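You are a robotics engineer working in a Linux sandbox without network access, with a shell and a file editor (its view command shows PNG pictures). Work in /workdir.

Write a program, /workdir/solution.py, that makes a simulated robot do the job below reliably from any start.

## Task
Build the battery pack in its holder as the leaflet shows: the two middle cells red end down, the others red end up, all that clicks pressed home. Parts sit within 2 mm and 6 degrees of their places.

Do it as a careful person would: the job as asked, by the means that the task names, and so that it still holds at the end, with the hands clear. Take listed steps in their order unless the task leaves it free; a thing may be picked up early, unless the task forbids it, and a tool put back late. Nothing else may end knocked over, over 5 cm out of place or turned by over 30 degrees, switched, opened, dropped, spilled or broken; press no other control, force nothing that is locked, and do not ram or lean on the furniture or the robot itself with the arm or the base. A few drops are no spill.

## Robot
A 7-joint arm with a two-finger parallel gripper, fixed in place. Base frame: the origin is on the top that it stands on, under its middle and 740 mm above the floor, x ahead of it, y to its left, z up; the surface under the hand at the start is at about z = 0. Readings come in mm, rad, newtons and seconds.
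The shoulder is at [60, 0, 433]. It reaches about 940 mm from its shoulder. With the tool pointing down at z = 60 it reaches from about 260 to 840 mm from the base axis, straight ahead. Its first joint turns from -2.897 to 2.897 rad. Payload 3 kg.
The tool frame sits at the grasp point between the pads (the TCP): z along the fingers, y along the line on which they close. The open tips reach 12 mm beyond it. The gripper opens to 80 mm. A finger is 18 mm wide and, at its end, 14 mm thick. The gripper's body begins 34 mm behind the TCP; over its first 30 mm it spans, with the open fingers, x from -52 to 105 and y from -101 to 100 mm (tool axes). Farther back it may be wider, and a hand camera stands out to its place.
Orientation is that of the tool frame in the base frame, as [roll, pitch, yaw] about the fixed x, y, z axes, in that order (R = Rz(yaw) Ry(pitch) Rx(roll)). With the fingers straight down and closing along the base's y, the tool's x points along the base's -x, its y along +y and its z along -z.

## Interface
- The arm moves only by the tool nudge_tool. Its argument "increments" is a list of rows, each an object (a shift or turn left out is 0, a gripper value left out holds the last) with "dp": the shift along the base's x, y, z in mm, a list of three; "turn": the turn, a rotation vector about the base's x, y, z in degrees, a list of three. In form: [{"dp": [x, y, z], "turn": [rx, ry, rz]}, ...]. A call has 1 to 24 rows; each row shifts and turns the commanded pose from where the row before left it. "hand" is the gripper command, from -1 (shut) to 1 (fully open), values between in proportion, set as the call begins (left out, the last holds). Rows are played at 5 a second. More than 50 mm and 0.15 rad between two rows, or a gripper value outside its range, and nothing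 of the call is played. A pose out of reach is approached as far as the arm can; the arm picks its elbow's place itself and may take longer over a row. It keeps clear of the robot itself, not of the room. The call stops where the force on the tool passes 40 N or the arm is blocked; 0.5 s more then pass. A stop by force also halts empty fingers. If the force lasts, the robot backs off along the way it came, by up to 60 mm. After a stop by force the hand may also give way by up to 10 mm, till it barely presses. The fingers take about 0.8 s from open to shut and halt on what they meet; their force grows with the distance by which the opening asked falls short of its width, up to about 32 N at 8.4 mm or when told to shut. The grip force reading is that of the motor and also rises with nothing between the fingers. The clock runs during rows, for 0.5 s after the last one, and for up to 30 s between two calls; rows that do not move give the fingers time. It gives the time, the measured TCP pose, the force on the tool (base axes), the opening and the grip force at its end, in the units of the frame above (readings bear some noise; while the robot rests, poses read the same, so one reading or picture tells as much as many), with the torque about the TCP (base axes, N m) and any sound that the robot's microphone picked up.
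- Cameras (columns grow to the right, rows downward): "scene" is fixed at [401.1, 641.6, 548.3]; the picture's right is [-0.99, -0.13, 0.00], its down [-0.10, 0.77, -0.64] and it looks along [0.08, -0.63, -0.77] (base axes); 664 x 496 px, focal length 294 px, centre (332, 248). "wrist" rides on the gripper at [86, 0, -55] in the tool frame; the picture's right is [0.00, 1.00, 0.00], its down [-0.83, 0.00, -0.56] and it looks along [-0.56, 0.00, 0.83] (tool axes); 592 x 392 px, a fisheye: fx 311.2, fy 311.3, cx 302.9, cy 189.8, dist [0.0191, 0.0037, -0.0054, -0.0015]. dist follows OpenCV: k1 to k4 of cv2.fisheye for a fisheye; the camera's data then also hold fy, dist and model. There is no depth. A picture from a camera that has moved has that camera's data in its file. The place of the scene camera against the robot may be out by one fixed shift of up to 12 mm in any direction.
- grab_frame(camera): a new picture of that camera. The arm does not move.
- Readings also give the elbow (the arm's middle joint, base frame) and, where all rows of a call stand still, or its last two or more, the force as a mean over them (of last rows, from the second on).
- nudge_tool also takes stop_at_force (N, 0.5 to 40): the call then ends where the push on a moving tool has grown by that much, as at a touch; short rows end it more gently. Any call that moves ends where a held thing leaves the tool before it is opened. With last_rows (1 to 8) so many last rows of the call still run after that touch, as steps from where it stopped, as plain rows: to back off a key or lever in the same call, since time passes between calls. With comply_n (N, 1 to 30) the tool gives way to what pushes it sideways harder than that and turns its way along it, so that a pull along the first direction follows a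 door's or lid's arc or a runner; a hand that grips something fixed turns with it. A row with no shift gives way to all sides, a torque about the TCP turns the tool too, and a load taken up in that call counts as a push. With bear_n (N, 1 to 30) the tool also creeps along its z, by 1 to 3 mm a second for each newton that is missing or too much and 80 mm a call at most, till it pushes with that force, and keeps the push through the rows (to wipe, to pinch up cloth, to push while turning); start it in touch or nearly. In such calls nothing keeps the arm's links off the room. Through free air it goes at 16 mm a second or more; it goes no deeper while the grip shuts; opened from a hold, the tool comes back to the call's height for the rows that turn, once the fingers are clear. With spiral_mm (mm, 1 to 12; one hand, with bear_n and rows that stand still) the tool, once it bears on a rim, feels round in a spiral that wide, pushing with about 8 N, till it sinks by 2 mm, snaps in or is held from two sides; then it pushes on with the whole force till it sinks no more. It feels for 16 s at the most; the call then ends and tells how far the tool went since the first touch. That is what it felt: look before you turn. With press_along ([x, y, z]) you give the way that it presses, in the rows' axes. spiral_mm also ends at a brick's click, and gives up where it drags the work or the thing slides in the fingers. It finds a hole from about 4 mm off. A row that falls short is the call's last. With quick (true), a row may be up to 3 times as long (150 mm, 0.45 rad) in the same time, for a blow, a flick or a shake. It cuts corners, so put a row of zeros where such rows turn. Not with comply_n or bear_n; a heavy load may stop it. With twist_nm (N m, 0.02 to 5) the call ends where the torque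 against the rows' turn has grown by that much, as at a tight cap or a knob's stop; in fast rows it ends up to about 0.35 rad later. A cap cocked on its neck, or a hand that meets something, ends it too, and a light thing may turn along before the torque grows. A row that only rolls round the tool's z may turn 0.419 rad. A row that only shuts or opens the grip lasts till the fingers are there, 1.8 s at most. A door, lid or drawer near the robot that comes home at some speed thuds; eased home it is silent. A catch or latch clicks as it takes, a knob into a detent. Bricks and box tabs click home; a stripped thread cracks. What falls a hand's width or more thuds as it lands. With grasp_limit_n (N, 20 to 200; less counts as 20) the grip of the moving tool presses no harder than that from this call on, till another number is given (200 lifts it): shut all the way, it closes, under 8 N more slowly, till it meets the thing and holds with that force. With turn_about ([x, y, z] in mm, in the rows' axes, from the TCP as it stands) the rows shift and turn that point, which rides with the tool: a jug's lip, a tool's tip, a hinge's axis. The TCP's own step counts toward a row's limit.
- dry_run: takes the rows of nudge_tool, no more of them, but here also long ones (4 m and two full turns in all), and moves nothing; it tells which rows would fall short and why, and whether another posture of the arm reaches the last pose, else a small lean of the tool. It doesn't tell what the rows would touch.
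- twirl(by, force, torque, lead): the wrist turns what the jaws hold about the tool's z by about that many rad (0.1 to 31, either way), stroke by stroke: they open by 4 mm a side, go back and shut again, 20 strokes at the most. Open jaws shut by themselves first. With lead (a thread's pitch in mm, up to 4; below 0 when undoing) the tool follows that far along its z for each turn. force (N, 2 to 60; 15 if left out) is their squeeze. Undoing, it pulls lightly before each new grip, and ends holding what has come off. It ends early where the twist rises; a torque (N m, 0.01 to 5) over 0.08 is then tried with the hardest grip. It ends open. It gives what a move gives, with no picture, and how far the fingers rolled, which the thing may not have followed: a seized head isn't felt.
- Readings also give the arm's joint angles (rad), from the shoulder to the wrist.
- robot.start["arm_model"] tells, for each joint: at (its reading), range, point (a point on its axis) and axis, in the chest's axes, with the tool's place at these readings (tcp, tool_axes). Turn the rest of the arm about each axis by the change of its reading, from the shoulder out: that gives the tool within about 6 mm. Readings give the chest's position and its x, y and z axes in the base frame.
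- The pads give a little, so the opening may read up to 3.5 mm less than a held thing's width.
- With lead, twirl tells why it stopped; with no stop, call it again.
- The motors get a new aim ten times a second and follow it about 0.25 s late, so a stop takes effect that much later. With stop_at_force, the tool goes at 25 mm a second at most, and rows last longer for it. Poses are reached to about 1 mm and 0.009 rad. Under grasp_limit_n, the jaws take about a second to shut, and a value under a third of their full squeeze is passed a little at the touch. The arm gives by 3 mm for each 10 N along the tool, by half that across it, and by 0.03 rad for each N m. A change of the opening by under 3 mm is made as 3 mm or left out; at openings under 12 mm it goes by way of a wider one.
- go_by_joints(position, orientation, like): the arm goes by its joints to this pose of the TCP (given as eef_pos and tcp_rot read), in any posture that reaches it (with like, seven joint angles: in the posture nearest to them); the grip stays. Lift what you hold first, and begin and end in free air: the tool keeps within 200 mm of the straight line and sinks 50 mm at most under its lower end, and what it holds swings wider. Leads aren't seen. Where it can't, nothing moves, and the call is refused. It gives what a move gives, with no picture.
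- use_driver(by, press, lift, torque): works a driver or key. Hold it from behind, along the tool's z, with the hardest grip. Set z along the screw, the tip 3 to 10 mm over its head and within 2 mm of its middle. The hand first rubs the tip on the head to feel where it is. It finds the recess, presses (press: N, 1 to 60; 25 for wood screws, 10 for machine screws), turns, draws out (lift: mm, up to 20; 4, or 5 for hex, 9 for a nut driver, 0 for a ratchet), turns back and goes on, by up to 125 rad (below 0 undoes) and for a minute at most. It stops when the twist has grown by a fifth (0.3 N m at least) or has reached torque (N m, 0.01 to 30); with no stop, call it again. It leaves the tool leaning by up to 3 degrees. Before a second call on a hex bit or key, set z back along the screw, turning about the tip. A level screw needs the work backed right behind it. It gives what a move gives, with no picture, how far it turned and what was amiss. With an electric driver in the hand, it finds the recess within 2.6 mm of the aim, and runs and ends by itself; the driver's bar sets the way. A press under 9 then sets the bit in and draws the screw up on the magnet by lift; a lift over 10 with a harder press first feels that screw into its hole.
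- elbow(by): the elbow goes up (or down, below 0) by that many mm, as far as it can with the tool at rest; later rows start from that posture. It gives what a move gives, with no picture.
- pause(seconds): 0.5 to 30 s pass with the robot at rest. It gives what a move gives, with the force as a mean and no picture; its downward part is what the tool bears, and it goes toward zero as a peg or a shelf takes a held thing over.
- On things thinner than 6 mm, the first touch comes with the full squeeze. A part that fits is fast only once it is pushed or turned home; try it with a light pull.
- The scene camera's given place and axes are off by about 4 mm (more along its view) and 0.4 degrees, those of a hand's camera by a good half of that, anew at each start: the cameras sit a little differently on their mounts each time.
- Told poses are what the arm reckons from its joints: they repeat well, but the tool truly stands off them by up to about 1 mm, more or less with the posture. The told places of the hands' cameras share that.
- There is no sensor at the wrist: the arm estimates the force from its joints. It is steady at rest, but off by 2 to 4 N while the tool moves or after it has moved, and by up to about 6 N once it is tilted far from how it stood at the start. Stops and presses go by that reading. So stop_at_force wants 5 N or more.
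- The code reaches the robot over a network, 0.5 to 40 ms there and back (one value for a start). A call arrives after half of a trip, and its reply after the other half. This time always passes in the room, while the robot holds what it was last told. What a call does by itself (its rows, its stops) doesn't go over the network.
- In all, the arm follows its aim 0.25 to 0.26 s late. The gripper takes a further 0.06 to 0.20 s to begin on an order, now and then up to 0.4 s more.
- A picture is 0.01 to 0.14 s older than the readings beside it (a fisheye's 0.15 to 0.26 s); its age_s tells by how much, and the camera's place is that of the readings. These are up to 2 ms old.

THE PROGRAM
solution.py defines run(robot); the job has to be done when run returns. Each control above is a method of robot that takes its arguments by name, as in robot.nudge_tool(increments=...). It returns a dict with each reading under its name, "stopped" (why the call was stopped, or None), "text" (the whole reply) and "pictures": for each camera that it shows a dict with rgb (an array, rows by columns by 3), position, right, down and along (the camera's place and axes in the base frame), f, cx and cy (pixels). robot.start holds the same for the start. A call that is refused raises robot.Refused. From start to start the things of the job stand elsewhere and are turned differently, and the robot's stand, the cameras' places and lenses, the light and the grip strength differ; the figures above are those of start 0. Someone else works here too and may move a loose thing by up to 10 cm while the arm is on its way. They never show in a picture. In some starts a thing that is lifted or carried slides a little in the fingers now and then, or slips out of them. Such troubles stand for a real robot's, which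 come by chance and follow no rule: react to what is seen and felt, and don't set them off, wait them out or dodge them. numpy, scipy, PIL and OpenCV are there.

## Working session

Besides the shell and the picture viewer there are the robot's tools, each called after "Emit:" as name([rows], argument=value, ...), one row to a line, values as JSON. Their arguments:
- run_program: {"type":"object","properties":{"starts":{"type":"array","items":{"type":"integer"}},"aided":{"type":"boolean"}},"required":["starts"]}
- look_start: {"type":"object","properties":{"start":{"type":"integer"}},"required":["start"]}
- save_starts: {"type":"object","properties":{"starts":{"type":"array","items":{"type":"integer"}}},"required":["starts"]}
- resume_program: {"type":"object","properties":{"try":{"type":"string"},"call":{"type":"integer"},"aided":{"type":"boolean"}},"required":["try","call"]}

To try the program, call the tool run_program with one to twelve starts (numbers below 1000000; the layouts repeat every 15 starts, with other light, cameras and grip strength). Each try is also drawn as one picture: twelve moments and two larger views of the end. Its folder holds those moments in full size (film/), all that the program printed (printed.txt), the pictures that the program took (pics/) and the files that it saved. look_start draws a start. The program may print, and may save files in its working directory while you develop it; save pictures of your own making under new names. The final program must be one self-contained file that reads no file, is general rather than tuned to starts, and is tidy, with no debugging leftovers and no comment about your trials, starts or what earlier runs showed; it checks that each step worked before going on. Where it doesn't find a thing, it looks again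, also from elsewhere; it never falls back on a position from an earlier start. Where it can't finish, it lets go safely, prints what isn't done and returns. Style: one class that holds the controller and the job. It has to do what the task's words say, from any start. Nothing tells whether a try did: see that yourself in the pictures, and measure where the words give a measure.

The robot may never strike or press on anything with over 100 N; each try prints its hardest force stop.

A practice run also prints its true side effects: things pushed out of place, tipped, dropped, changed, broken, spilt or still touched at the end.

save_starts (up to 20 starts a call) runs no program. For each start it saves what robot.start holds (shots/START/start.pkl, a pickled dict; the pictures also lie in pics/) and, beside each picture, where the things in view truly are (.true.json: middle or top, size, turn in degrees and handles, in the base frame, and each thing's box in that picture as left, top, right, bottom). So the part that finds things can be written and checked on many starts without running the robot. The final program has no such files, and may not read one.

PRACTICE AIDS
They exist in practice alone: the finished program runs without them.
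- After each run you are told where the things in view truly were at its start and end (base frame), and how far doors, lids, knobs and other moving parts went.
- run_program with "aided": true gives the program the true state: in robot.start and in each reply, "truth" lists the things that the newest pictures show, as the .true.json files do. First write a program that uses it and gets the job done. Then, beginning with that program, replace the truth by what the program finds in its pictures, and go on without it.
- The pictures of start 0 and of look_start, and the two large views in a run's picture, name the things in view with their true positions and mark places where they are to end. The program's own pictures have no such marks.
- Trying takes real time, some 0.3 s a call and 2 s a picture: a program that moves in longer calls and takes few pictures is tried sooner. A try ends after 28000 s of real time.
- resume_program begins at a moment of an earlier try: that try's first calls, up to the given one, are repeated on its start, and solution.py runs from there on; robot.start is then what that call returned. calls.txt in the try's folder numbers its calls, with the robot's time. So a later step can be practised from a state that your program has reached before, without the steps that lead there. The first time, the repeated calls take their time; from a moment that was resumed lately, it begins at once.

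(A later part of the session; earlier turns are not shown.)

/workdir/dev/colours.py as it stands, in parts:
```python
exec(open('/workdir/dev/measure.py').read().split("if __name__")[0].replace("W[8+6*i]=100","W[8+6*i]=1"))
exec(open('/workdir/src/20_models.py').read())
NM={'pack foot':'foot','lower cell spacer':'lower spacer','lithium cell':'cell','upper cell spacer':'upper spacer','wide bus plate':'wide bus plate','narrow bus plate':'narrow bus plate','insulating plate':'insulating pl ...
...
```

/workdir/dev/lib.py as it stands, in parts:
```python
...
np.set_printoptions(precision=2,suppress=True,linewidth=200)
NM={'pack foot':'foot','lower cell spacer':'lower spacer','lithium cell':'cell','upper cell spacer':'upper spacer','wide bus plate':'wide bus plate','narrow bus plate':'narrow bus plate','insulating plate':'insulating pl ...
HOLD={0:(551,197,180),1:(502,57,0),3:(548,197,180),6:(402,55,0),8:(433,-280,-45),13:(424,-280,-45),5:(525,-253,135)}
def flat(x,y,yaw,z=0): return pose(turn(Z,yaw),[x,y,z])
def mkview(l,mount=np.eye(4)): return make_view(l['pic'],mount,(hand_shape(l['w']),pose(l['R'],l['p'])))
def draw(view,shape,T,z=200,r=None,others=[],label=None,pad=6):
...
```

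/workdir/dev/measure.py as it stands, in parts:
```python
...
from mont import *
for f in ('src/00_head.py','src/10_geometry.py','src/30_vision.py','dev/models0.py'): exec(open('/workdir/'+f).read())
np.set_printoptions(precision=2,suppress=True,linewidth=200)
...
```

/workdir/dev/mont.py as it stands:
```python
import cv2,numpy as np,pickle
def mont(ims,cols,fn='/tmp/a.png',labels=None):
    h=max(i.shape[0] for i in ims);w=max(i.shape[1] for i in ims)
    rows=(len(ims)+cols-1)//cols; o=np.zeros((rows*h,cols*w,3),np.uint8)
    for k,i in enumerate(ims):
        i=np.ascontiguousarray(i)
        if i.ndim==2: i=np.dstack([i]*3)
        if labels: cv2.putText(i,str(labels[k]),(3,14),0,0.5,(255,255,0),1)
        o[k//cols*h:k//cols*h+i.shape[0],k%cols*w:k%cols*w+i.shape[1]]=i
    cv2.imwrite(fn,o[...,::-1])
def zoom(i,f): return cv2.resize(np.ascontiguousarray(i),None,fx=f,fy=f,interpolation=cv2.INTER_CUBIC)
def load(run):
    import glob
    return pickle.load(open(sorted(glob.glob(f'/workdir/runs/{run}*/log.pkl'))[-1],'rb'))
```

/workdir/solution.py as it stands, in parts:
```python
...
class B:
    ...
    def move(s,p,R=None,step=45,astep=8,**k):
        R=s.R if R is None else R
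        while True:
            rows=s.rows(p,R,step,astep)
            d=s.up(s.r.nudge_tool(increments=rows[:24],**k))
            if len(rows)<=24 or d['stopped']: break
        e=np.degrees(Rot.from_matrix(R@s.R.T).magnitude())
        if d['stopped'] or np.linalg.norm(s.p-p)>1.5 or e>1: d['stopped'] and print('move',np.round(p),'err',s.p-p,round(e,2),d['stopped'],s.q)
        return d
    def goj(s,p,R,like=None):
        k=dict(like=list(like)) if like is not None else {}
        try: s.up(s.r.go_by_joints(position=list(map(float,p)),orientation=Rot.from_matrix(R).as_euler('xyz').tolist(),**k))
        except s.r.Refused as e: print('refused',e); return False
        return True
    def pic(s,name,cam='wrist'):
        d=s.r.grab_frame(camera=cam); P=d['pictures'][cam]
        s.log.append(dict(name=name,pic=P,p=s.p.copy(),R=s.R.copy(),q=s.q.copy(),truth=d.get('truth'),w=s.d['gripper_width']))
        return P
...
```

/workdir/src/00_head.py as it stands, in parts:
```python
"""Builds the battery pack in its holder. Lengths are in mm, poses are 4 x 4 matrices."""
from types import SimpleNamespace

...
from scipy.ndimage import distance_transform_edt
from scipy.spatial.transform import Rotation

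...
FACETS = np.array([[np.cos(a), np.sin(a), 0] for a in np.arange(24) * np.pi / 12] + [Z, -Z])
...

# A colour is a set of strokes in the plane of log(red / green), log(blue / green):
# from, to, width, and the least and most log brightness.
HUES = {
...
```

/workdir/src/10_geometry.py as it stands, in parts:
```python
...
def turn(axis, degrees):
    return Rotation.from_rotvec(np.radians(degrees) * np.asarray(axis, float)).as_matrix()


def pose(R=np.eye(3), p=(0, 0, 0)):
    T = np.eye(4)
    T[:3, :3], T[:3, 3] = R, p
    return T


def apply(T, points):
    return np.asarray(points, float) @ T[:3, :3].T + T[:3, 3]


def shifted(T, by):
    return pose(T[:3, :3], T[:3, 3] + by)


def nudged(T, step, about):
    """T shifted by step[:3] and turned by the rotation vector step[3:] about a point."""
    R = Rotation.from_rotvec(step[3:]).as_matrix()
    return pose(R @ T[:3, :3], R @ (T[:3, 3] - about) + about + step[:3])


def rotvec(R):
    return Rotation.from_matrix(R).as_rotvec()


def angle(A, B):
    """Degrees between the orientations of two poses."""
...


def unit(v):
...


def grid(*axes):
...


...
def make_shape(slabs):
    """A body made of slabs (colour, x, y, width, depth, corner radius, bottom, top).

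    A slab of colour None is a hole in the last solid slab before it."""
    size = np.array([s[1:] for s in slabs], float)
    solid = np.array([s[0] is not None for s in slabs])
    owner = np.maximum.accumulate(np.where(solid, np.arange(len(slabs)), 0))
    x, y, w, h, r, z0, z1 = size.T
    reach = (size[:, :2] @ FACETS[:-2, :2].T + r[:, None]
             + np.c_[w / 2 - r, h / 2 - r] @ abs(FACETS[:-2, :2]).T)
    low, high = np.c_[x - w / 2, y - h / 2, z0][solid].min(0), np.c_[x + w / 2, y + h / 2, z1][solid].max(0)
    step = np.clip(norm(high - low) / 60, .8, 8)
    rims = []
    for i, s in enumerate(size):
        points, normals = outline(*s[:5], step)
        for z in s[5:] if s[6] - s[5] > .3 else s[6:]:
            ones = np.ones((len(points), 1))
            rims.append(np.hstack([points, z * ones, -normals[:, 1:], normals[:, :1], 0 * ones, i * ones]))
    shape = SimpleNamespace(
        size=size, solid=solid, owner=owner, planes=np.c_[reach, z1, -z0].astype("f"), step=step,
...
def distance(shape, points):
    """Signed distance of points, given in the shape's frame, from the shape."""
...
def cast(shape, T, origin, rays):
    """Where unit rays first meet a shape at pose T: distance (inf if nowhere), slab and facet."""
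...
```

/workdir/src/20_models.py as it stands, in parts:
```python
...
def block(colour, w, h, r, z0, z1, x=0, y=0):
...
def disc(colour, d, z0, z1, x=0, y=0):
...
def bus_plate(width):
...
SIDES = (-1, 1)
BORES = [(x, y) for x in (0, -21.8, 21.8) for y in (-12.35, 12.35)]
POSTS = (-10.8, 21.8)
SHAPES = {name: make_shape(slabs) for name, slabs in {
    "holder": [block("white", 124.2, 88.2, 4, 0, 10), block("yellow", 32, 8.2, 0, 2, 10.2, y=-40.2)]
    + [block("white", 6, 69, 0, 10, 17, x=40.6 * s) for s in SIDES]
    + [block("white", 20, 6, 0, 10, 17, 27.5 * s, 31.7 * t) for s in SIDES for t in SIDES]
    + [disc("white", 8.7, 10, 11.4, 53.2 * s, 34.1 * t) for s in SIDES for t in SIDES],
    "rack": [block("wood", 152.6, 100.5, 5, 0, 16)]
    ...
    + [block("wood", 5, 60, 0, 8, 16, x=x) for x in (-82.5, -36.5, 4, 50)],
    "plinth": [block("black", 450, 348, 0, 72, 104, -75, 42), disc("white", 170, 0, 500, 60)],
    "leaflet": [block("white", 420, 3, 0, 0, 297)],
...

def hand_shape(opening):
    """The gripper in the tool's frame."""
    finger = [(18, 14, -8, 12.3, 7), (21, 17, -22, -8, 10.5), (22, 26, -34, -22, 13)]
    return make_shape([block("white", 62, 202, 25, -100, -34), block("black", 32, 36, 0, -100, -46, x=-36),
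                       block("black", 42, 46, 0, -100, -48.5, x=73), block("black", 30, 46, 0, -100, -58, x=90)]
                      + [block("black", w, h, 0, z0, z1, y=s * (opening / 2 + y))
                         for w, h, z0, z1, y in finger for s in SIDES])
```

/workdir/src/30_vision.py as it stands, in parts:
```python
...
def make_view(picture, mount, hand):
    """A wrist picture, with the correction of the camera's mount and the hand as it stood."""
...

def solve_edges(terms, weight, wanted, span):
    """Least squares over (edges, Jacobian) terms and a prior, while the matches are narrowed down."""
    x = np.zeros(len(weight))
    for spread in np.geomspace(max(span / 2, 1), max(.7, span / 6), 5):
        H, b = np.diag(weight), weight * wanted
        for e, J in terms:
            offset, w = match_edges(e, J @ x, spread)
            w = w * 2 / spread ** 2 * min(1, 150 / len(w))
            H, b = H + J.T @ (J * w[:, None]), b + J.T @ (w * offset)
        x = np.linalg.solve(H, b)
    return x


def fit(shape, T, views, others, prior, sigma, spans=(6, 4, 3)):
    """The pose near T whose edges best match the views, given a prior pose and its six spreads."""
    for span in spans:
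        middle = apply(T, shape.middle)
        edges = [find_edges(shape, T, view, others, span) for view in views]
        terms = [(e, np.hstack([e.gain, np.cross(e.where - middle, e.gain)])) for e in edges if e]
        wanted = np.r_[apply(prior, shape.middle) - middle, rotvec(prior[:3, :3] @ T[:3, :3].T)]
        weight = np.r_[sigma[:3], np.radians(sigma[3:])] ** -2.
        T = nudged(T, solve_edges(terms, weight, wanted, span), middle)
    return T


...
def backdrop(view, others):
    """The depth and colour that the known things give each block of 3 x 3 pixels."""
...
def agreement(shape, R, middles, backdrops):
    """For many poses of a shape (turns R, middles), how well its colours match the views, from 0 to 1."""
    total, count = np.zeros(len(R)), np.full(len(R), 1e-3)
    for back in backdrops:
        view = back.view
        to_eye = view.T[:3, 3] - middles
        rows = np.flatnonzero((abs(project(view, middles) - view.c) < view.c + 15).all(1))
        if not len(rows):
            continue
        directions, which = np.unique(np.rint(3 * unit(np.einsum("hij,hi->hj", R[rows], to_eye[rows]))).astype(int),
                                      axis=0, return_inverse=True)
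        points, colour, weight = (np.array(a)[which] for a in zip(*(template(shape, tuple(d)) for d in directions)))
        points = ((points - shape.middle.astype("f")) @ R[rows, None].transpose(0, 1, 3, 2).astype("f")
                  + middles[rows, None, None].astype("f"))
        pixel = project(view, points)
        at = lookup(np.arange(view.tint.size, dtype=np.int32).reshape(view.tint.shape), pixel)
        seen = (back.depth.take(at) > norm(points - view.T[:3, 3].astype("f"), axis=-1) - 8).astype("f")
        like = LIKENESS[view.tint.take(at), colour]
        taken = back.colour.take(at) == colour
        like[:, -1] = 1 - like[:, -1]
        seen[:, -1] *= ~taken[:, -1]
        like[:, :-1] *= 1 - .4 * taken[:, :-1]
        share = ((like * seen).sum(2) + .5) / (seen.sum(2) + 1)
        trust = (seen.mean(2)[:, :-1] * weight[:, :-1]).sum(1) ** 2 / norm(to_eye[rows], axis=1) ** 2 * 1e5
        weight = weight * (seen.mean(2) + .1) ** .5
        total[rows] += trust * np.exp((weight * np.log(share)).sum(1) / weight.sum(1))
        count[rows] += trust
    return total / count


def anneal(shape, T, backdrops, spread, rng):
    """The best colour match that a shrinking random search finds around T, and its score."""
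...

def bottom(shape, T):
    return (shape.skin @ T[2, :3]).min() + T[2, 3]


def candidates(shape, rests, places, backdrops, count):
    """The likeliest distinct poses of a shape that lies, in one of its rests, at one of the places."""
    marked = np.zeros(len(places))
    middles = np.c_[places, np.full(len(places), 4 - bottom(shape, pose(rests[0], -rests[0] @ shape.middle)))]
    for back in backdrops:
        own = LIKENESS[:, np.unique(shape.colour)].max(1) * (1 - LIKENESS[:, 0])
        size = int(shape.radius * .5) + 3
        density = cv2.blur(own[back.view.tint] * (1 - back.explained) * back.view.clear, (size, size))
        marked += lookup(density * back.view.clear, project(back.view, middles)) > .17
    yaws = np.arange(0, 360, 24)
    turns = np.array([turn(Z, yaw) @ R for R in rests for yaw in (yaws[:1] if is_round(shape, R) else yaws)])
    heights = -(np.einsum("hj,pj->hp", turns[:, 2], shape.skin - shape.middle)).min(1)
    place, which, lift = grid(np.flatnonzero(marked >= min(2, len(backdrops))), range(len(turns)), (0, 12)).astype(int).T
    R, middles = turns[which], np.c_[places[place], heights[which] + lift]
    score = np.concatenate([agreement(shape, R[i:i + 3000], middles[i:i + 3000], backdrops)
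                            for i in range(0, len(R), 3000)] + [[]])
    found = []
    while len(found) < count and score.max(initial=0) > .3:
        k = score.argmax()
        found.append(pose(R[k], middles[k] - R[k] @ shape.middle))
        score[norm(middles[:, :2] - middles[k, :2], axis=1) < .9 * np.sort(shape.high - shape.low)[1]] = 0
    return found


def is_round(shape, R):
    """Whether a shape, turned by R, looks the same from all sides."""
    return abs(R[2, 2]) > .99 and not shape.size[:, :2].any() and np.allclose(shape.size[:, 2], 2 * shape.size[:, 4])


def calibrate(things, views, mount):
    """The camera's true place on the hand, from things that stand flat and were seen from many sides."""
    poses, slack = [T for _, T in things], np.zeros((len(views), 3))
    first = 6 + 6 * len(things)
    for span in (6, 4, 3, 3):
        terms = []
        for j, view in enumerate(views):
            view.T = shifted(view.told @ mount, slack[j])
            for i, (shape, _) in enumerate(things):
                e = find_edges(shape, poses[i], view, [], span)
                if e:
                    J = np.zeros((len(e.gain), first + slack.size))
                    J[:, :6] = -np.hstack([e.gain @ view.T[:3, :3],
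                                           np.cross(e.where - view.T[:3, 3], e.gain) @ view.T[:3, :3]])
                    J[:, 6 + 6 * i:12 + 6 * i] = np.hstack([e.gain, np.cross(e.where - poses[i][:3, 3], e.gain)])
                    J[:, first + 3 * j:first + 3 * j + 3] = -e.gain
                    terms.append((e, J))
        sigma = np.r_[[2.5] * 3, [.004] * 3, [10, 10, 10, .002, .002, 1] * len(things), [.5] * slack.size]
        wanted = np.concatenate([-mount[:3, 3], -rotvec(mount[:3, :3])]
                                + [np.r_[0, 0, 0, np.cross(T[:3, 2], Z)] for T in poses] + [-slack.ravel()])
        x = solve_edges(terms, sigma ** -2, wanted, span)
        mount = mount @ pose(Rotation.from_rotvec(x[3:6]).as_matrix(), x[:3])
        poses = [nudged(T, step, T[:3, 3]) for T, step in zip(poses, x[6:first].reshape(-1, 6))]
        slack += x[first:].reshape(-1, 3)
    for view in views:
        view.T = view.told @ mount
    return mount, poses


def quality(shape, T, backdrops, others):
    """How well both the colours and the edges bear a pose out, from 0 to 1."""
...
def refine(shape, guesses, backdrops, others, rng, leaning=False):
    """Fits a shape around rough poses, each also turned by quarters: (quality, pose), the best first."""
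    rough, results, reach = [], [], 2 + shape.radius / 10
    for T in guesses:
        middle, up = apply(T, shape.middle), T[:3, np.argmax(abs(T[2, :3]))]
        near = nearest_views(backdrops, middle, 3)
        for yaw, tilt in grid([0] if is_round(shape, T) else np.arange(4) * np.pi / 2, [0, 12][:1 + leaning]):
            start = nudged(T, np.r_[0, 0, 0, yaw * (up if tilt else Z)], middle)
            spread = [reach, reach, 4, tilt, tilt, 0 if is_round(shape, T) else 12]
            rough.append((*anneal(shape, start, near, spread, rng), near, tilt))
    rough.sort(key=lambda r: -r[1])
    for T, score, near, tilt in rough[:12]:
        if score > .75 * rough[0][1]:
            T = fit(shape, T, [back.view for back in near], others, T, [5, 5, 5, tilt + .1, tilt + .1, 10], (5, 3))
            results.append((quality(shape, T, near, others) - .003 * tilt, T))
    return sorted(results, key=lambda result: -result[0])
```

```bash
cd /workdir
python - <<'E'
s=open('src/30_vision.py').read()
s=s.replace('''        trust = (seen.mean(2)[:, :-1] * weight[:, :-1]).sum(1) ** 2 / norm(to_eye[rows], axis=1) ** 2 * 1e5
        weight = weight * (seen.mean(2) + .1) ** .5
        total[rows] += trust * np.exp((weight * np.log(share)).sum(1) / weight.sum(1))
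        count[rows] += trust
''','''        shown = (np.average(seen.mean(2)[:, :-1], 1, weight[:, :-1])) ** 2
        closeness, weight = (300 / norm(to_eye[rows], axis=1)) ** 2, weight * (seen.mean(2) + .1) ** .5
        total[rows] += closeness * shown * np.exp((weight * np.log(share)).sum(1) / weight.sum(1))
        count[rows] += closeness * (shown + .03)
''')
s=s.replace('''def solve_edges(terms, weight, wanted, span):''','''def solve_edges(terms, weight, wanted, span):''').replace("H, b = np.diag(weight), weight * wanted","H, b = weight, weight @ wanted").replace("solve_edges(terms, sigma ** -2, wanted","solve_edges(terms, np.diag(sigma ** -2), wanted")
s=s.replace('''prior, sigma, spans=(6, 4, 3)):
    """The pose near T whose edges best match the views, given a prior pose and its six spreads."""
''','''prior, sigma, spans=(6, 4, 3), axes=np.eye(3)):
    """The pose near T whose edges best match the views, given a prior pose and its spreads along and about axes."""
    scaled = np.kron(np.eye(2), axes) / np.r_[sigma[:3], np.radians(sigma[3:])]
''').replace('''        weight = np.r_[sigma[:3], np.radians(sigma[3:])] ** -2.
        T = nudged(T, solve_edges(terms, weight, wanted, span), middle)''','''        T = nudged(T, solve_edges(terms, scaled @ scaled.T, wanted, span), middle)''')
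s=s.replace('''            results.append((quality(shape, T, near, others) - .003 * tilt, T))''','''            doubt = .003 * tilt + .06 * max(overlap(shape, T, others) - 4, 0)
            results.append((quality(shape, T, near, others) - doubt, T))''')
s=s.replace('''def bottom(shape, T):
    return (shape.skin @ T[2, :3]).min() + T[2, 3]


''','')
i=s.index('def is_round'); j=s.index('def calibrate'); s=s[:i]+s[j:]
open('src/30_vision.py','w').write(s)
s=open('src/10_geometry.py').read()
s=s.replace("np.clip(norm(high - low) / 60, .8, 8)","np.clip(norm(high - low) / 60, .8, 4)")
s=s.replace('''    """A body made of slabs''','''    """A body made of slabs''')
s+='''

def bottom(shape, T):
    """The height of a shape's lowest point, for one pose or many."""
    return (T[..., 2, :3] @ shape.skin.T).min(-1) + T[..., 2, 3]


def is_round(shape, T=np.eye(4)):
    """Whether a shape in this pose looks the same from all sides."""
    return abs(T[2, 2]) > .99 and not shape.size[:, :2].any() and np.allclose(shape.size[:, 2], 2 * shape.size[:, 4])


def clearance(shape, poses, points, most=12.):
    """For each pose of a shape, how near it comes to the points, up to a limit."""
    result = np.full(len(poses), most)
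    for k, T in enumerate(poses):
        local = (points - T[:3, 3]) @ T[:3, :3]
        local = local[(abs(local - shape.middle) < (shape.high - shape.low) / 2 + most).all(1)]
        result[k] = distance(shape, local).min(initial=most)
    return result


def overlap(shape, T, others):
    """How deep a shape would reach into the bench or other things."""
    points, depth = apply(T, shape.skin), -bottom(shape, T)
    for other, at in others:
        if norm(apply(at, other.middle) - apply(T, shape.middle)) < other.radius + shape.radius:
            depth = max(depth, -clearance(other, [at], points)[0], -clearance(shape, [T], apply(at, other.skin))[0],
                        12 * (other is shape) - norm(apply(at, other.middle) - apply(T, shape.middle)) / 2)
    return depth
'''
open('src/10_geometry.py','w').write(s)
E
cat > src/40_arm.py <<'E'


# ---------------------------------------------------------------- kinematics

def make_arm(start):
    model, chest = start["arm_model"], pose(np.transpose(start["chest axes"]), start["chest position"])
    axes = unit(np.array(model["axis"]) @ chest[:3, :3].T)
    home = chest @ pose(Rotation.from_matrix(np.transpose(model["tool_axes"])).as_matrix(), model["tcp"])
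    low, high = np.transpose(model["range"]) + [[.1], [-.1]]
    low[3] = .62
    return SimpleNamespace(at=np.array(model["at"]), low=low, high=high, points=apply(chest, model["point"]),
                           axes=axes, cross=np.cross(np.eye(3), axes[:, None]), home=home)


def forward(arm, q):
    """For rows of joint angles: the tool's poses, and a point on each joint's axis and its direction."""
    T, points, axes = np.tile(np.eye(4), (len(q), 1, 1)), [], []
    for point, axis, K, a in zip(arm.points, arm.axes, arm.cross, (q - arm.at).T[:, :, None, None]):
        points.append(T[:, :3, :3] @ point + T[:, :3, 3])
        axes.append(T[:, :3, :3] @ axis)
        T[:, :3, :3] = T[:, :3, :3] @ (np.eye(3) + np.sin(a) * K + (1 - np.cos(a)) * (K @ K))
        T[:, :3, 3] = points[-1] - T[:, :3, :3] @ point
    return T @ arm.home, np.stack(points, 1), np.stack(axes, 1)


def inverse(arm, poses, seed=None):
    """Joint angles for poses of the tool, with the elbow up, and whether they reach them."""
    if seed is None:
        heading = np.arctan2(poses[:, 1, 3], poses[:, 0, 3] - arm.points[0, 0])
        yaw = np.arctan2(-poses[:, 0, 1], poses[:, 1, 1])
        q, middle = np.tile([0, .5, 0, 2, 0, .7, 0], (len(poses), 1)), (arm.low[6] + arm.high[6]) / 2
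        q[:, 0], q[:, 6] = heading, (heading - yaw - middle + np.pi) % (2 * np.pi) - np.pi + middle
    else:
        q = np.broadcast_to(seed, (len(poses), 7))
    ease, rounds = np.array([1, 1, .35, 1, 1, 1, 1]), 40 if seed is None else 14
    for k in range(rounds):
        T, points, axes = forward(arm, q)
        error = np.hstack([(poses - T)[:, :3, 3] / 300, np.cross(T[:, :3, :3], poses[:, :3, :3], axis=1).sum(2) / 2])
        J = np.concatenate([np.cross(axes, T[:, None, :3, 3] - points) / 300, axes], 2).transpose(0, 2, 1) * ease
        wish = -q * [0, 0, .5, 0, .05, 0, 0] * (k < rounds - 14)
        rest = np.linalg.solve(J @ J.transpose(0, 2, 1) + 1e-3 * np.eye(6), error[..., None] - J @ wish[..., None])
        step = ((J.transpose(0, 2, 1) @ rest)[..., 0] + wish) * ease
        q = np.clip(q + step / np.maximum(1, abs(step).max(1, keepdims=True) / .3), arm.low, arm.high)
    return q, (norm(error, axis=1) < .003) & ((T * poses)[:, :3, :3].sum((1, 2)) > 2)


def tool_turn(heading, tilt=0):
    """The fingers down and the camera looking along a heading; a tilt swings the fingers that way."""
    return turn(Z, heading) @ turn(Y, -tilt) @ np.diag([-1., 1, -1])
E
cat > /tmp/t.py <<'E'
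exec(open('/workdir/dev/lib.py').read())
st=pickle.load(open('shots/0/start.pkl','rb')); arm=make_arm(st)
L=pickle.load(open('runs/009_start0/log.pkl','rb'))[1:]
T,_,_=forward(arm,np.array([l['q'] for l in L])); print(np.abs(T[:,:3,3]-[l['p'] for l in L]).max())
for z in (15,100):
  for r in (200,260,320,450,600,750,830,880,920):
    out=[]
    for h in (0,90,180):
        ti=np.arange(-60,61,5); P=np.array([pose(tool_turn(h,t),[r,0,z]) for t in ti]); t0=time.time(); q,ok=inverse(arm,P)
        out.append(''.join('#' if o else '.' for o in ok))
    print(z,r,*out)
print(time.time()-t0)
t0=time.time(); hand_shape(30); print(time.time()-t0, {n:len(s.skin) for n,s in SHAPES.items()})
E
python /tmp/t.py
```

```text
0.94635666935541
15 200 #######.................. #########...............# ..................#######
15 260 ###########.............. #########............#### ..............###########
15 320 ############............. ###########...########### .............############
15 450 ###############.......... ######################### ..........###############
15 600 ##################....... ######################### .......##################
15 750 ........#############.... ######################### ....#############........
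15 830 ............###########.. ..........#####.......... ..###########............
15 880 ................#######.. ......................... ..#######................
15 920 ......................... ......................... .........................
100 200 ####..................... ##.....................## .....................####
100 260 #######.................. ######..###...###..###### ..................#######
100 320 ##########............... ###########...########### ...............##########
100 450 ################......... ######################### .........################
100 600 ##################....... ######################### .......##################
100 750 .......##############.... ######################### ....##############.......
100 830 ...........############.. ....#################.... ..############...........
100 880 ..............##########. ......................... .##########..............
100 920 .................######## ......................... ########.................
0.014482498168945312
0.007197141647338867 {'holder': 943, 'rack': 538, 'tray': 740, 'plinth': 4418, 'leaflet': 2272, 'foot': 812, 'lower spacer': 690, 'cell': 696, 'upper spacer': 612, 'wide bus plate': 406, 'narrow bus plate': 270, 'insulating plate': 456, 'board': 1158, 'fuse': 188, 'indicator': 264, 'sleeve': 1160, 'lid': 1066, 'cap': 146}
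```

```bash
cd /workdir; sed -i 's/\[\[.1\], \[-.1\]\]/[[.06], [-.05]]/; s/low\[3\] = .62/low[3] = .56/' src/40_arm.py; cat > /tmp/t.py <<'E'
import json,glob,numpy as np
for s in range(15):
    T={}
    for f in glob.glob(f'/workdir/shots/{s}/pics/*.true.json'):
        d=json.load(open(f)); d=d if isinstance(d,list) else d.get('things',d)
        for t in d: T[(t['name'],tuple(t['centre']))]=t
    T=sorted(T.values(),key=lambda t:np.hypot(*t['centre'][:2])); f=lambda t:'%s r%.0f az%.0f'%(t['name'].split()[-1 if 'cell' in t['name'] else 0][:6],np.hypot(*t['centre'][:2]),np.degrees(np.arctan2(t['centre'][1],t['centre'][0])))
    g=lambda n:[(tuple(int(x) for x in t['centre']),int(t['tilt'])) for t in T if n in t['name']]
    print(s,len(T),[f(t) for t in T[:2]],[f(t) for t in T[-2:]],'fuse',g('fuse'),'board',g('board'))
E
python /tmp/t.py
```

```text
0 16 ['pack r277 az36', 'spacer r343 az68'] ['insula r860 az19', 'cell r879 az11'] fuse [((566, 278, 3), 90)] board [((473, 197, 14), 15)]
1 16 ['insula r225 az-1', 'cell r250 az19'] ['narrow r797 az-2', 'spacer r885 az8'] fuse [((587, -13, 3), 90)] board [((468, 59, 21), 10)]
2 16 ['spacer r217 az-12', 'spacer r241 az-67'] ['protec r891 az-16', 'cell r910 az-6'] fuse [((596, -212, 3), 90)] board [((855, -249, 5), 0)]
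3 16 ['pack r234 az9', 'spacer r377 az62'] ['insula r861 az19', 'cell r891 az7'] fuse [((454, 68, 14), 90)] board [((414, 288, 15), 6)]
4 16 ['narrow r293 az8', 'spacer r368 az64'] ['cell r842 az10', 'insula r861 az20'] fuse [((543, 289, 3), 90)] board [((550, 99, 5), 0)]
5 16 ['wide r270 az-31', 'pack r278 az-12'] ['insula r888 az-23', 'cell r892 az-31'] fuse [((468, -226, 13), 90)] board [((464, -357, 5), 0)]
6 16 ['charge r217 az26', 'insula r228 az-2'] ['pack r877 az-3', 'spacer r891 az10'] fuse [((647, -61, 11), 87)] board [((580, 204, 6), 2)]
7 16 ['spacer r243 az4', 'spacer r247 az-56'] ['cell r828 az-9', 'cell r912 az-6'] fuse [((551, -145, 13), 90)] board [((579, 39, 16), 18)]
8 16 ['insula r244 az-36', 'cell r298 az-24'] ['spacer r842 az-23', 'pack r892 az-38'] fuse [((290, -325, 3), 90)] board [((348, -266, 13), 21)]
9 16 ['narrow r185 az-11', 'wide r255 az-15'] ['cell r819 az-44', 'insula r823 az-20'] fuse [((517, -264, 13), 90)] board [((589, -154, 5), 0)]
10 16 ['insula r207 az-42', 'cell r314 az-20'] ['spacer r717 az-36', 'pack r814 az-28'] fuse [((383, -10, 3), 90)] board [((330, -414, 5), 0)]
11 16 ['pack r268 az-40', 'spacer r291 az31'] ['insula r868 az-29', 'cell r873 az-35'] fuse [((492, -324, 3), 90)] board [((431, -124, 5), 0)]
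12 16 ['wide r230 az-25', 'spacer r289 az20'] ['insula r867 az-29', 'cell r875 az-37'] fuse [((761, -251, 3), 90)] board [((567, -286, 19), 21)]
13 16 ['insula r276 az-39', 'cell r296 az-24'] ['spacer r832 az-49', 'pack r873 az-42'] fuse [((333, -284, 6), 48)] board [((517, -298, 10), 15)]
14 16 ['pack r288 az9', 'pack r298 az30'] ['cell r877 az9', 'insula r877 az17'] fuse [((584, 294, 3), 90)] board [((595, 59, 5), 0)]
```

```bash
cd /workdir; python - <<'E'
s=open('src/20_models.py').read()
i=s.index('def hand_shape')
s=s[:i].rstrip()+'''

# What the fingers may pinch, where that isn't the part's first slab.
HANDLES = {
    "cell": [disc("blue", 18.35, 0, 65)],
    "wide bus plate": bus_plate(0)[1:],
    "narrow bus plate": bus_plate(0)[1:],
    "board": [block("chip", 4.2, 16, .3, 1.6, 7, x=5.6), block("chip", 7.8, 21.6, 3, 1.6, 9.6, x=-24.4)],
}
UPRIGHT, INVERTED = np.eye(3), turn(X, 180)
ON_SIDES = [turn(X, -90), turn(X, 90), turn(Y, -90), turn(Y, 90)]
# How the parts can lie on the bench, the usual way first.
RESTS = {
    "cell": [UPRIGHT, ON_SIDES[0], INVERTED], "cap": [UPRIGHT, ON_SIDES[0]], "fuse": ON_SIDES[2:],
    "sleeve": ON_SIDES + [UPRIGHT, INVERTED],
    **{name: [UPRIGHT, INVERTED] + ON_SIDES for name in ("foot", "lower spacer", "upper spacer", "indicator", "lid")},
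    **{name: [UPRIGHT, INVERTED] for name in ("wide bus plate", "narrow bus plate", "insulating plate", "board")},
    **{name: [UPRIGHT] for name in ("holder", "rack", "tray")},
}


def step(name, base, place, entry, flipped=False, yaws=(0, 180), early=0, tilt=8):
    """A step of the leaflet. The part goes to a place in the holder's frame, onto the base part, which it first
    meets entry mm higher up. The fingers let go early mm higher up and may lean by tilt degrees."""
    return SimpleNamespace(name=name, base=base, entry=entry, early=early, tilt=tilt, yaws=yaws,
                           seat=pose(INVERTED if flipped else UPRIGHT, place))


ANY_YAW = range(0, 360, 30)
STEPS = [
    step("foot", "holder", (0, 0, 10), 7),
    step("lower spacer", "foot", (0, 0, 16.2), 5),
    *[step("cell", "lower spacer", (x, y, 16.3 if x else 81.3), 20, not x, ANY_YAW, 13, 0) for x, y in BORES],
    step("upper spacer", "cell", (0, 0, 71.4), 10, yaws=[0]),
    step("wide bus plate", "upper spacer", (POSTS[0], 0, 83.4), 2),
    step("narrow bus plate", "upper spacer", (POSTS[1], 0, 83.4), 2),
    step("insulating plate", "upper spacer", (0, 0, 85.4), 13.7, yaws=[0], early=4),
    step("board", "insulating plate", (0, 0, 88.4), 10.7, yaws=[0]),
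    step("indicator", "board", (5.6, 0, 90), 5.4),
    step("fuse", "board", (-24.4, 0, 91.7), 6.3, tilt=53),
    step("sleeve", "upper spacer", (0, 0, 21), 66, yaws=[0]),
    step("lid", "sleeve", (0, 0, 90), 4),
    step("cap", "lid", (0, 0, 115), 5, yaws=ANY_YAW),
]


@cache
def hand_shape(inner, outer, pad=0):
    """The gripper in the tool's frame, its fingers anywhere between two openings and its body padded."""
    body = [(62, 202, 25, -34, 0), (32, 36, 0, -46, -36), (42, 46, 0, -48.5, 73), (30, 46, 0, -58, 90)]
    finger = [(18, 14, -8, 12.3, 0), (21, 17, -22, -8, 2), (22, 26, -34, -22, 0)]
    return make_shape([block("white", w + 2 * pad, h + 2 * pad, r, -110, z + pad, x) for w, h, r, z, x in body]
                      + [disc("white", 115, -260, -110)]
                      + [block("black", w, h + (outer - inner) / 2, 0, z0, z1, y=s * ((outer + inner) / 4 + h / 2 + y))
                         for w, h, z0, z1, y in finger for s in SIDES])
'''
s=s.replace('''"plinth": [block("black", 450, 348, 0, 72, 104, -75, 42), disc("white", 170, 0, 500, 60)]''','''"plinth": [block("black", 300, 348, 0, 72, 104, 0, 42), disc("white", 160, 0, 330, 60)]''')
open('src/20_models.py','w').write(s)
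s=open('src/00_head.py').read().replace("from types","from functools import cache\nfrom types"); open('src/00_head.py','w').write(s)
s=open('dev/lib.py').read().replace("hand_shape(l['w'])","hand_shape(round(l['w']),round(l['w']))"); open('dev/lib.py','w').write(s)
E
cat > src/50_grasps.py <<'E'


def pinches(name, T):
    """The ways to pinch a part from above: tool poses in the part's frame, with their width and merit."""
    shape, found = SHAPES[name], []
    for x, y, w, h, r, z0, z1 in [s[1:] for s in HANDLES.get(name, [])] or shape.size[:1]:
        centre, half, curved = np.array([x, y, (z0 + z1) / 2]), np.array([w, h, z1 - z0]) / 2, h == 2 * r
        for axis in FACETS[:24] if curved else FACETS[[0, 6, 12, 18, 24, 25]]:
            width = w if curved else 2 * half @ abs(axis)
            if width > 76 or abs(T[2, :3] @ axis) > .47:
                continue
            first = X if axis[2] else Z
            second = np.cross(axis, first)
            extent = half @ abs(first), 1.5 if curved else half @ abs(second) - .5 * r
            face = grid(*[(np.arange(n) + .5) / n * 2 - 1 for n in np.clip(np.int32(extent) * 2, 4, 30)]) * extent
            patch = 4 * np.prod(extent) / len(face) * (3 if curved else 1)
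            for swing in np.arange(0, 360, 7.5):
                c, s = np.cos(np.radians(swing)), np.sin(np.radians(swing))
                along, across = c * first + s * second, c * second - s * first
                if T[2, :3] @ along > -.48:
                    continue
                u, v = face @ [-s, c], face @ [c, s]
                offsets = np.unique(np.round(np.linspace(-1, 1, 9) * u.max() / 3)) * 3
                under = abs(u - offsets[:, None]) < 7
                depth = np.where(under, v, 99).min(1)[:, None] + [2, 3, 4, 5.5, 7, 9, 11, 13, 16, 20, 25] - 12.6
                area = patch * (under[:, None] & (abs(v - depth[..., None] - 2) < 10)).sum(2)
                i, j = np.nonzero(area > 9)
                G = np.tile(pose(np.c_[across, axis, along]), (len(i), 1, 1))
                G[:, :3, 3] = centre + np.outer(offsets[i], across) + np.outer(depth[i, j], along)
                lever = abs((G[:, :3, 3] - shape.middle) @ across)
                merit = .4 * np.log(np.minimum(area[i, j], 200)) - lever / 50 - abs(offsets[i]) / 60 - .5 * (width > 70)
                found.append((G, np.full(len(i), width), np.full(len(i), swing), merit + T[2, :3] @ -along))
    return [np.concatenate(column) for column in zip(*found)]
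E
cat > src/60_builder.py <<'E'


# ---------------------------------------------------------------- the controller and the job

class PackBuilder:
    """Finds the parts with the wrist camera and builds the pack from them, checking each step."""

    def __init__(self, robot):
        self.robot, self.arm, self.rng = robot, make_arm(robot.start), np.random.default_rng(0)
        self.mount, self.held, self.bench = np.eye(4), None, 0.
        self.things = [SimpleNamespace(name=name, shape=SHAPES[name], T=None, loose=name not in FURNITURE, views=[])
                       for name in SEARCH_ORDER]
        self.holder, self.leaflet = self.named("holder")[0], self.named("leaflet")[0]
        self.named("plinth")[0].T = np.eye(4)
        self.read(robot.start)

    def named(self, name):
        return [thing for thing in self.things if thing.name == name]

    def known(self, *without):
        return [t for t in self.things if t.T is not None and not any(t is other for other in without)]

    def scenery(self, *without):
        return [(thing.shape, thing.T) for thing in self.known(*without)]

    # ------------------------------------------------------------ moving

    def read(self, reply):
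        self.reply, self.q, self.opening = reply, np.array(reply["joint angles"]), reply["gripper_width"]
        self.tcp = pose(Rotation.from_euler("xyz", reply["tcp_rot"]).as_matrix(), reply["eef_pos"])
        if self.held:
            self.held.T = self.tcp @ self.held.in_hand

    def call(self, control, **arguments):
        """Works a control of the robot; tells why it stopped early, if it did."""
        self.read(getattr(self.robot, control)(**arguments))
        if self.held and self.opening < self.held.width - 4:
            thing, self.held = self.held, None
            thing.views = []
            raise RuntimeError(f"the {thing.name} slipped out of the fingers")
        return self.reply["stopped"]

    def slide(self, T, speed=150, **options):
        """Goes to a pose in a straight line; tells whether nothing stopped it."""
        shift, spin = T[:3, 3] - self.tcp[:3, 3], np.degrees(rotvec(T[:3, :3] @ self.tcp[:3, :3].T))
        count = int(max(norm(shift) / (speed / 5), norm(spin) / 6)) + 1
        rows = [{"dp": (shift / count).tolist(), "turn": (spin / count).tolist()}] * count
        return not any(self.call("nudge_tool", increments=rows[i:i + 24], **options) for i in range(0, count, 24))

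    def settle(self, T):
        """Takes out what a move to a pose has left over."""
        for _ in range(3):
            if norm(T[:3, 3] - self.tcp[:3, 3]) > .25 or angle(T, self.tcp) > .25:
                self.slide(T, 40)

    def grip(self, opening, **options):
        self.call("nudge_tool", increments=[{"dp": [0, 0, 0]}] * 3, hand=min(opening, 80) / 40 - 1, **options)

    def hand(self):
        return hand_shape(round(self.opening), round(self.opening))

    def obstacles(self, around, *without, reach=330):
        """Surface points of the known things near a place."""
        points = np.vstack([apply(T, shape.skin) for shape, T in self.scenery(self.held, *without)])
        return points[norm(points[:, :2] - around[:2], axis=1) < reach]

    def reach(self, poses, seed=None):
        """Joint angles for poses, and whether the arm gets there clear of the leaflet and the wall."""
        q, good = inverse(self.arm, poses, seed)
        return q, good & self.arm_clear(q)

    def arm_clear(self, q):
        if self.holder.T is None:
            return np.ones(len(q), bool)
        tool, joints, _ = forward(self.arm, q)
        elbow, wrist = joints[:, 3], joints[:, 5]
        balls = np.stack([elbow, (elbow + wrist) / 2, (elbow + 3 * wrist) / 4, wrist, joints[:, 6], tool[:, :3, 3]], 1)
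        good = (apply(inv(self.holder.T), balls)[..., 1] < WALL - 110).all(1)
        for thing in self.leaflet, self.named("plinth")[0]:
            if thing.T is not None:
                good &= (distance(thing.shape, apply(inv(thing.T), balls[:, 2:5])) > 75).all(1)
        return good

    def room(self, poses, most):
        """How near the hand and what it holds come to the bench or to other things, at each pose."""
        points = self.obstacles(poses[len(poses) // 2, :3, 3], reach=2000)
        bodies = [(self.hand(), poses)] + ([(self.held.shape, poses @ self.held.in_hand)] if self.held else [])
        points = points[points[:, 2] > min(bottom(shape, at).min() for shape, at in bodies) - most]
        return np.min([np.minimum(clearance(shape, at, points, most), bottom(shape, at)) for shape, at in bodies], 0)

    def travel(self, T):
        """Goes to a pose in free air by the joints, rising on the way as far as is needed."""
        (goal,), _ = inverse(self.arm, T[None])
        for height in (0, 90, 130, 170, 220, 280, 340, 420):
            ends = np.array([shifted(P, Z * max(height - P[2, 3], 0)) for P in (self.tcp, T)])
            (up, over), good = inverse(self.arm, ends, np.array([self.q, goal]))
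            path = np.linspace(up, over, int(abs(over - up).max() / .04) + 3)
            poses = forward(self.arm, path)[0]
            if self.room(poses, 18.).min() >= 18 and self.arm_clear(path).all():
                break
        if ends[0, 2, 3] > self.tcp[2, 3] + 1:
            self.slide(ends[0])
        legs = int(abs(over - up)[:6].max() / .8) + 1
        for q in np.linspace(up, over, legs + 1)[1:]:
            P = forward(self.arm, q[None])[0][0]
            if self.call("go_by_joints", position=P[:3, 3].tolist(), like=q.tolist(),
                         orientation=Rotation.from_matrix(P[:3, :3]).as_euler("xyz").tolist()):
                raise RuntimeError(f"the arm was stopped on its way: {self.reply['stopped']}")
        if ends[1, 2, 3] > T[2, 3] + 1 and not self.slide(T, 100):
            raise RuntimeError(f"the arm was stopped on its way down: {self.reply['stopped']}")

    # ------------------------------------------------------------ looking

    def look(self):
        self.read(self.robot.grab_frame(camera="wrist"))
        return make_view(self.reply["pictures"]["wrist"], self.mount, (self.hand(), self.tcp))

    def look_at(self, point, distance, heading=None, tilt=-10, unlike=None):
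        """A picture of a point from about this distance, heading and tilt, or from unlike another view's side."""
        radial = np.degrees(np.arctan2(point[1], point[0] - 60))
        turns, tilts, ranges = grid(np.arange(-120, 181, 30), np.arange(-58, 39, 12), [1, 1.25, 1.6]).T
        R = np.array([tool_turn(radial + a, b) for a, b in zip(turns, tilts)])
        eyes = point - R @ SIGHT * distance * ranges[:, None]
        poses = np.array([pose(r, eye - r @ CAMERA) for r, eye in zip(R, eyes)])
        q, good = self.reach(poses)
        good &= self.room(poses, 30.) >= 30
        for shape, T in self.scenery():
            if shape.radius > 45 and overlap(SHAPES["cap"], pose(p=point), [(shape, T)]) < 1:
                good &= cast(shape, T, point, unit(eyes - point))[0] > distance
        cost = abs(tilts - tilt) / 20 + 4 * ranges + abs(q - self.q).sum(1) / 3 + 100 * ~good
        if heading is not None:
            cost += abs(turns - heading) / 10
        if unlike:
            cost += 15 * np.maximum(unit(eyes - point) @ unit(unlike.T[:3, 3] - point) - .75, 0)
        if cost.min() < 100:
            self.travel(poses[cost.argmin()])
        return self.look()

    def find(self, name, views, places, rests=1):
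        """Searches views for the missing things of a name."""
        shape = SHAPES[name]
        for _ in range(3):
            missing, others = [thing for thing in self.named(name) if thing.T is None], self.scenery()
            if not missing:
                return
            backdrops = [backdrop(view, others) for view in views]
            guesses = candidates(shape, RESTS[name][:rests], places(shape), backdrops, 2 * len(missing) + 1)
            before = len(missing)
            for score, T in refine(shape, guesses, backdrops, others, self.rng, name in LEANING or rests > 1):
                if missing and score > LEAST.get(name, .4) and overlap(shape, T, self.scenery()) < 8:
                    missing.pop().T = T
            if len(missing) == before:
                return

    def bench_places(self, shape, around=None, within=2000):
        """A grid of the places on the bench where a shape may lie."""
        gap = np.clip(np.sort(shape.high - shape.low)[1] / 3.5, 5, 18)
        if self.holder.T is None:
            places = grid(np.arange(0, 850, gap), np.arange(-800, 800, gap))
            return places[abs(norm(places, axis=1) - 550) < 270]
        places = apply(self.holder.T, grid(np.arange(-540, 540, gap), np.arange(-230, 290, gap), [0]))[:, :2]
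        return places if around is None else places[norm(places - around[:2], axis=1) < within]

    def find_holder(self):
        """Finds the holder and the leaflet behind it, and calibrates the camera on the holder."""
        self.slide(shifted(self.tcp, Z * max(400 - self.tcp[2, 3], 0)))
        views = []
        for headings, tilt in ((60, 0, -60), -8), ((-90, -30, 30, 90), -20):
            if self.holder.T is None:
                for heading in headings:
                    self.travel(pose(tool_turn(heading, tilt), (430, 0, 430)))
                    views.append(self.look())
                self.find("holder", views, self.bench_places)
        if self.holder.T is None:
            raise RuntimeError("the holder was not found")
        middle, shape = self.holder.T[:3, 3], self.leaflet.shape
        views.append(self.look_at(apply(self.holder.T, (0, 120, 0)), 480, tilt=-34))
        T = self.holder.T @ pose(turn(X, -29), (0, 245, 2))
        T = anneal(shape, T, [backdrop(view, self.scenery()) for view in views], [60, 60, 0, 0, 0, 5], self.rng)[0]
        self.leaflet.T = fit(shape, T, views, self.scenery(), T, [20, 20, 3, 1, 1, 5], (10, 6, 4))
        for heading, tilt, distance in (90, 2, 230), (90, -34, 240), (0, -34, 240), (0, 2, 230), (-90, -34, 240), (-90, 2, 230):
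            views.append(self.look_at(middle, distance, heading, tilt))
        self.mount, (self.holder.T,) = calibrate([(self.holder.shape, self.holder.T)], views, self.mount)
        self.bench = self.holder.T[2, 3]
        return views

    def survey(self, distance=400, rests=1):
        """Pictures of the whole bench, searched for all that is missing."""
        spots = [(x, y * s) for s, x in zip(SIDES * 2, (-375, -125, 125, 375)) for y in (-105, 105)]
        self.charts = [self.look_at(apply(self.holder.T, (x, y + 10, 0)), distance, tilt=-28) for x, y in spots]
        for name in dict.fromkeys(SEARCH_ORDER):
            self.find(name, self.charts, self.bench_places, rests)

    def search(self, thing):
        """Looks for a thing round where it was last, then all over the bench."""
        last, thing.T = thing.T, None
        if last is not None:
            around = last[:3, 3] * [1, 1, 0]
            views = [self.look_at(around, 330, tilt=-28)]
            views.append(self.look_at(around, 330, unlike=views[0]))
            for rests in 1, None:
                self.find(thing.name, views, lambda shape: self.bench_places(shape, around, 190), rests or 9)
        for distance, rests in (400, 1), (330, 9):
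            if thing.T is None:
                self.survey(distance, rests)
        if thing.T is None:
            raise RuntimeError(f"the {thing.name} was not found")

    def locate(self, thing):
        """Measures a loose thing's pose from close by, from two sides."""
        for _ in range(3):
            if thing.T is not None:
                middle, others = apply(thing.T, thing.shape.middle), self.scenery(thing)
                views = [self.look_at(middle, 185)]
                views.append(self.look_at(middle, 185, unlike=views[0]))
                backdrops = [backdrop(view, others) for view in views]
                results = refine(thing.shape, [thing.T], backdrops, others, self.rng, True)
                if results and results[0][0] > LEAST.get(thing.name, .4):
                    thing.T, thing.views = self.levelled(thing, results[0][1], views), views
                    return
            self.search(thing)
        raise RuntimeError(f"the {thing.name} could not be made out")

    def levelled(self, thing, T, views):
        """A pose fitted anew as lying flat, if it nearly does."""
        shape, up = thing.shape, np.argmax(abs(T[2, :3]))
        lean = np.cross(T[:3, up] * np.sign(T[2, up]), Z)
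        if norm(lean) > .06:
            return T
        T = nudged(T, np.r_[0, 0, 0, lean], apply(T, shape.middle))
        above = bottom(shape, T) - self.bench
        prior, spread = (shifted(T, -Z * above), .3) if above < 2.5 else (T, 2)
        return fit(shape, T, views, self.scenery(thing), prior, [3, 3, spread, .1, .1, 5], (3, 2))

    # ------------------------------------------------------------ planning

    def hand_room(self, poses, widths, gaps, points):
        """How near fingers that close on these widths, and the padded hand, come to the bench or the points."""
        room = np.zeros(len(poses))
        for width, gap in {*zip(widths, gaps)}:
            hand, these = hand_shape(round(width) + 3, min(round(width + 2 * gap), 80), 4), (widths == width) & (gaps == gap)
            room[these] = np.minimum(clearance(hand, poses[these], points, 6.), bottom(hand, poses[these]) - self.bench)
        return room

    def usable(self, thing, G, widths, merit, ignore=(), judge=None):
        """Those of the best pinches that the hand can take where the thing lies: (row, gap, worth), best first."""
        points, own = self.obstacles(thing.T[:3, 3], thing, *ignore), apply(thing.T, thing.shape.skin)
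        order = np.argsort(-merit)
        order = order[bottom(hand_shape(20, 30, 4), thing.T @ G[order]) > self.bench + 1]
        for chunk in np.array_split(order, len(order) // 400 + 1):
            poses = thing.T @ G[chunk]
            q, good = self.reach(poses)
            chunk, poses, q = chunk[good], poses[good], q[good]
            good = self.reach(poses @ pose(p=-Z * BACK), q)[1]
            good[good] = self.hand_room(poses[good], widths[chunk[good]], np.full(good.sum(), 4), own) > .8
            rows, gaps, poses, q = (np.repeat(a[good], 2, 0) for a in (chunk, np.zeros(len(chunk)), poses, q))
            gaps[:] = np.resize([6, 3], len(gaps))
            room = self.hand_room(poses, widths[rows], gaps, points)
            limit = np.minimum(q - self.arm.low, self.arm.high - q).min(1, initial=.3)
            worth = merit[rows] + .25 * np.log(np.maximum(room, .01)) + gaps / 20 + limit - abs(q - self.q).sum(1) / 30
            worth[room < 1] = -np.inf
            if judge and np.isfinite(worth).any():
                worth[np.isfinite(worth)] += judge(rows[np.isfinite(worth)])
            best = [(rows[k], gaps[k], worth[k]) for k in np.argsort(-worth) if np.isfinite(worth[k])]
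            if best:
                return best
        return []

    def plan_insertion(self, thing, task):
        """A grasp with which the thing can go straight to its seat, if there is one."""
        G, widths, _, merit = pinches(thing.name, thing.T)
        seats = np.array([self.holder.T @ task.seat @ pose(turn(Z, yaw)) for yaw in task.yaws])
        keep = -G[:, :3, 2] @ task.seat[2, :3] > np.cos(np.radians(task.tilt + 1))
        if task.tilt < 45:
            keep &= norm(G[:, :2, 3], axis=1) < (26 if thing.name == "board" else 4)
        G, widths, merit, chosen = G[keep], widths[keep], merit[keep], {}
        points = self.obstacles(seats[0, :3, 3], thing)

        def judge(rows):
            unique, back = np.unique(rows, return_inverse=True)
            poses = (seats @ G[unique, None]).reshape(-1, 4, 4)
            poses[:, 2, 3] += task.early
            q, good = self.reach(poses)
            room = np.zeros(len(poses))
            room[good] = self.hand_room(poses[good], widths[unique].repeat(len(seats))[good], np.full(good.sum(), 3.5), points)
            worth = np.where(room > .9, .25 * np.log(np.clip(room, .01, 3)) - abs(q[:, 6] - .5) / 20, -np.inf)
            worth = worth.reshape(len(unique), -1)
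            chosen.update(zip(unique, worth.argmax(1)))
            return worth.max(1)[back]

        for row, gap, _ in self.usable(thing, G, widths, merit, judge=judge)[:1]:
            return SimpleNamespace(G=G[row], width=widths[row], gap=gap, yaw=task.yaws[chosen[row]])

    def plan_shift(self, thing, upward=None, keep_off=None):
        """A grasp and a free place to put the thing down, turned a quarter towards upward (+1 or -1) if it can be."""
        G, widths, swings, merit = (np.repeat(a, 2, 0) for a in pinches(thing.name, thing.T))
        tilts = swings % 90 - np.resize([0, 90], len(G))
        tools = np.array([pose(tool_turn(0, tilt)) for tilt in np.arange(-90, 90, 7.5)])[np.int32(tilts / 7.5 + 12)]
        lying = tools @ inv(G)
        tools[:, :3, 3] = -(lying @ np.r_[thing.shape.middle, 1])[:, :3] * [1, 1, 0]
        tools[:, 2, 3] = self.bench - bottom(thing.shape, lying)
        stable = (abs(lying[:, 2, :3] @ np.array([R[2] for R in RESTS[thing.name]]).T) > .99).any(1)
        good = (stable | (is_round(thing.shape) and len(RESTS[thing.name]) > 1)) & (abs(tilts) < 55)
        good &= bottom(hand_shape(20, 30, 4), tools) > self.bench + 1
        now = np.round(thing.T[2, 2]) if thing.name != "fuse" else 0
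        gain = np.round(lying[:, 2, 2] - now) * (upward or 0)
        good &= (gain > 0) | (lying[:, 2, :3] @ thing.T[2, :3] > .6)
        for rows in np.flatnonzero(good & (gain > 0)), np.flatnonzero(good & (gain == 0)):
            tried = set()
            for row, gap, _ in self.usable(thing, G[rows], widths[rows], merit[rows] - abs(tilts[rows]) / 150):
                k = rows[row]
                if tilts[k] not in tried:
                    tried.add(tilts[k])
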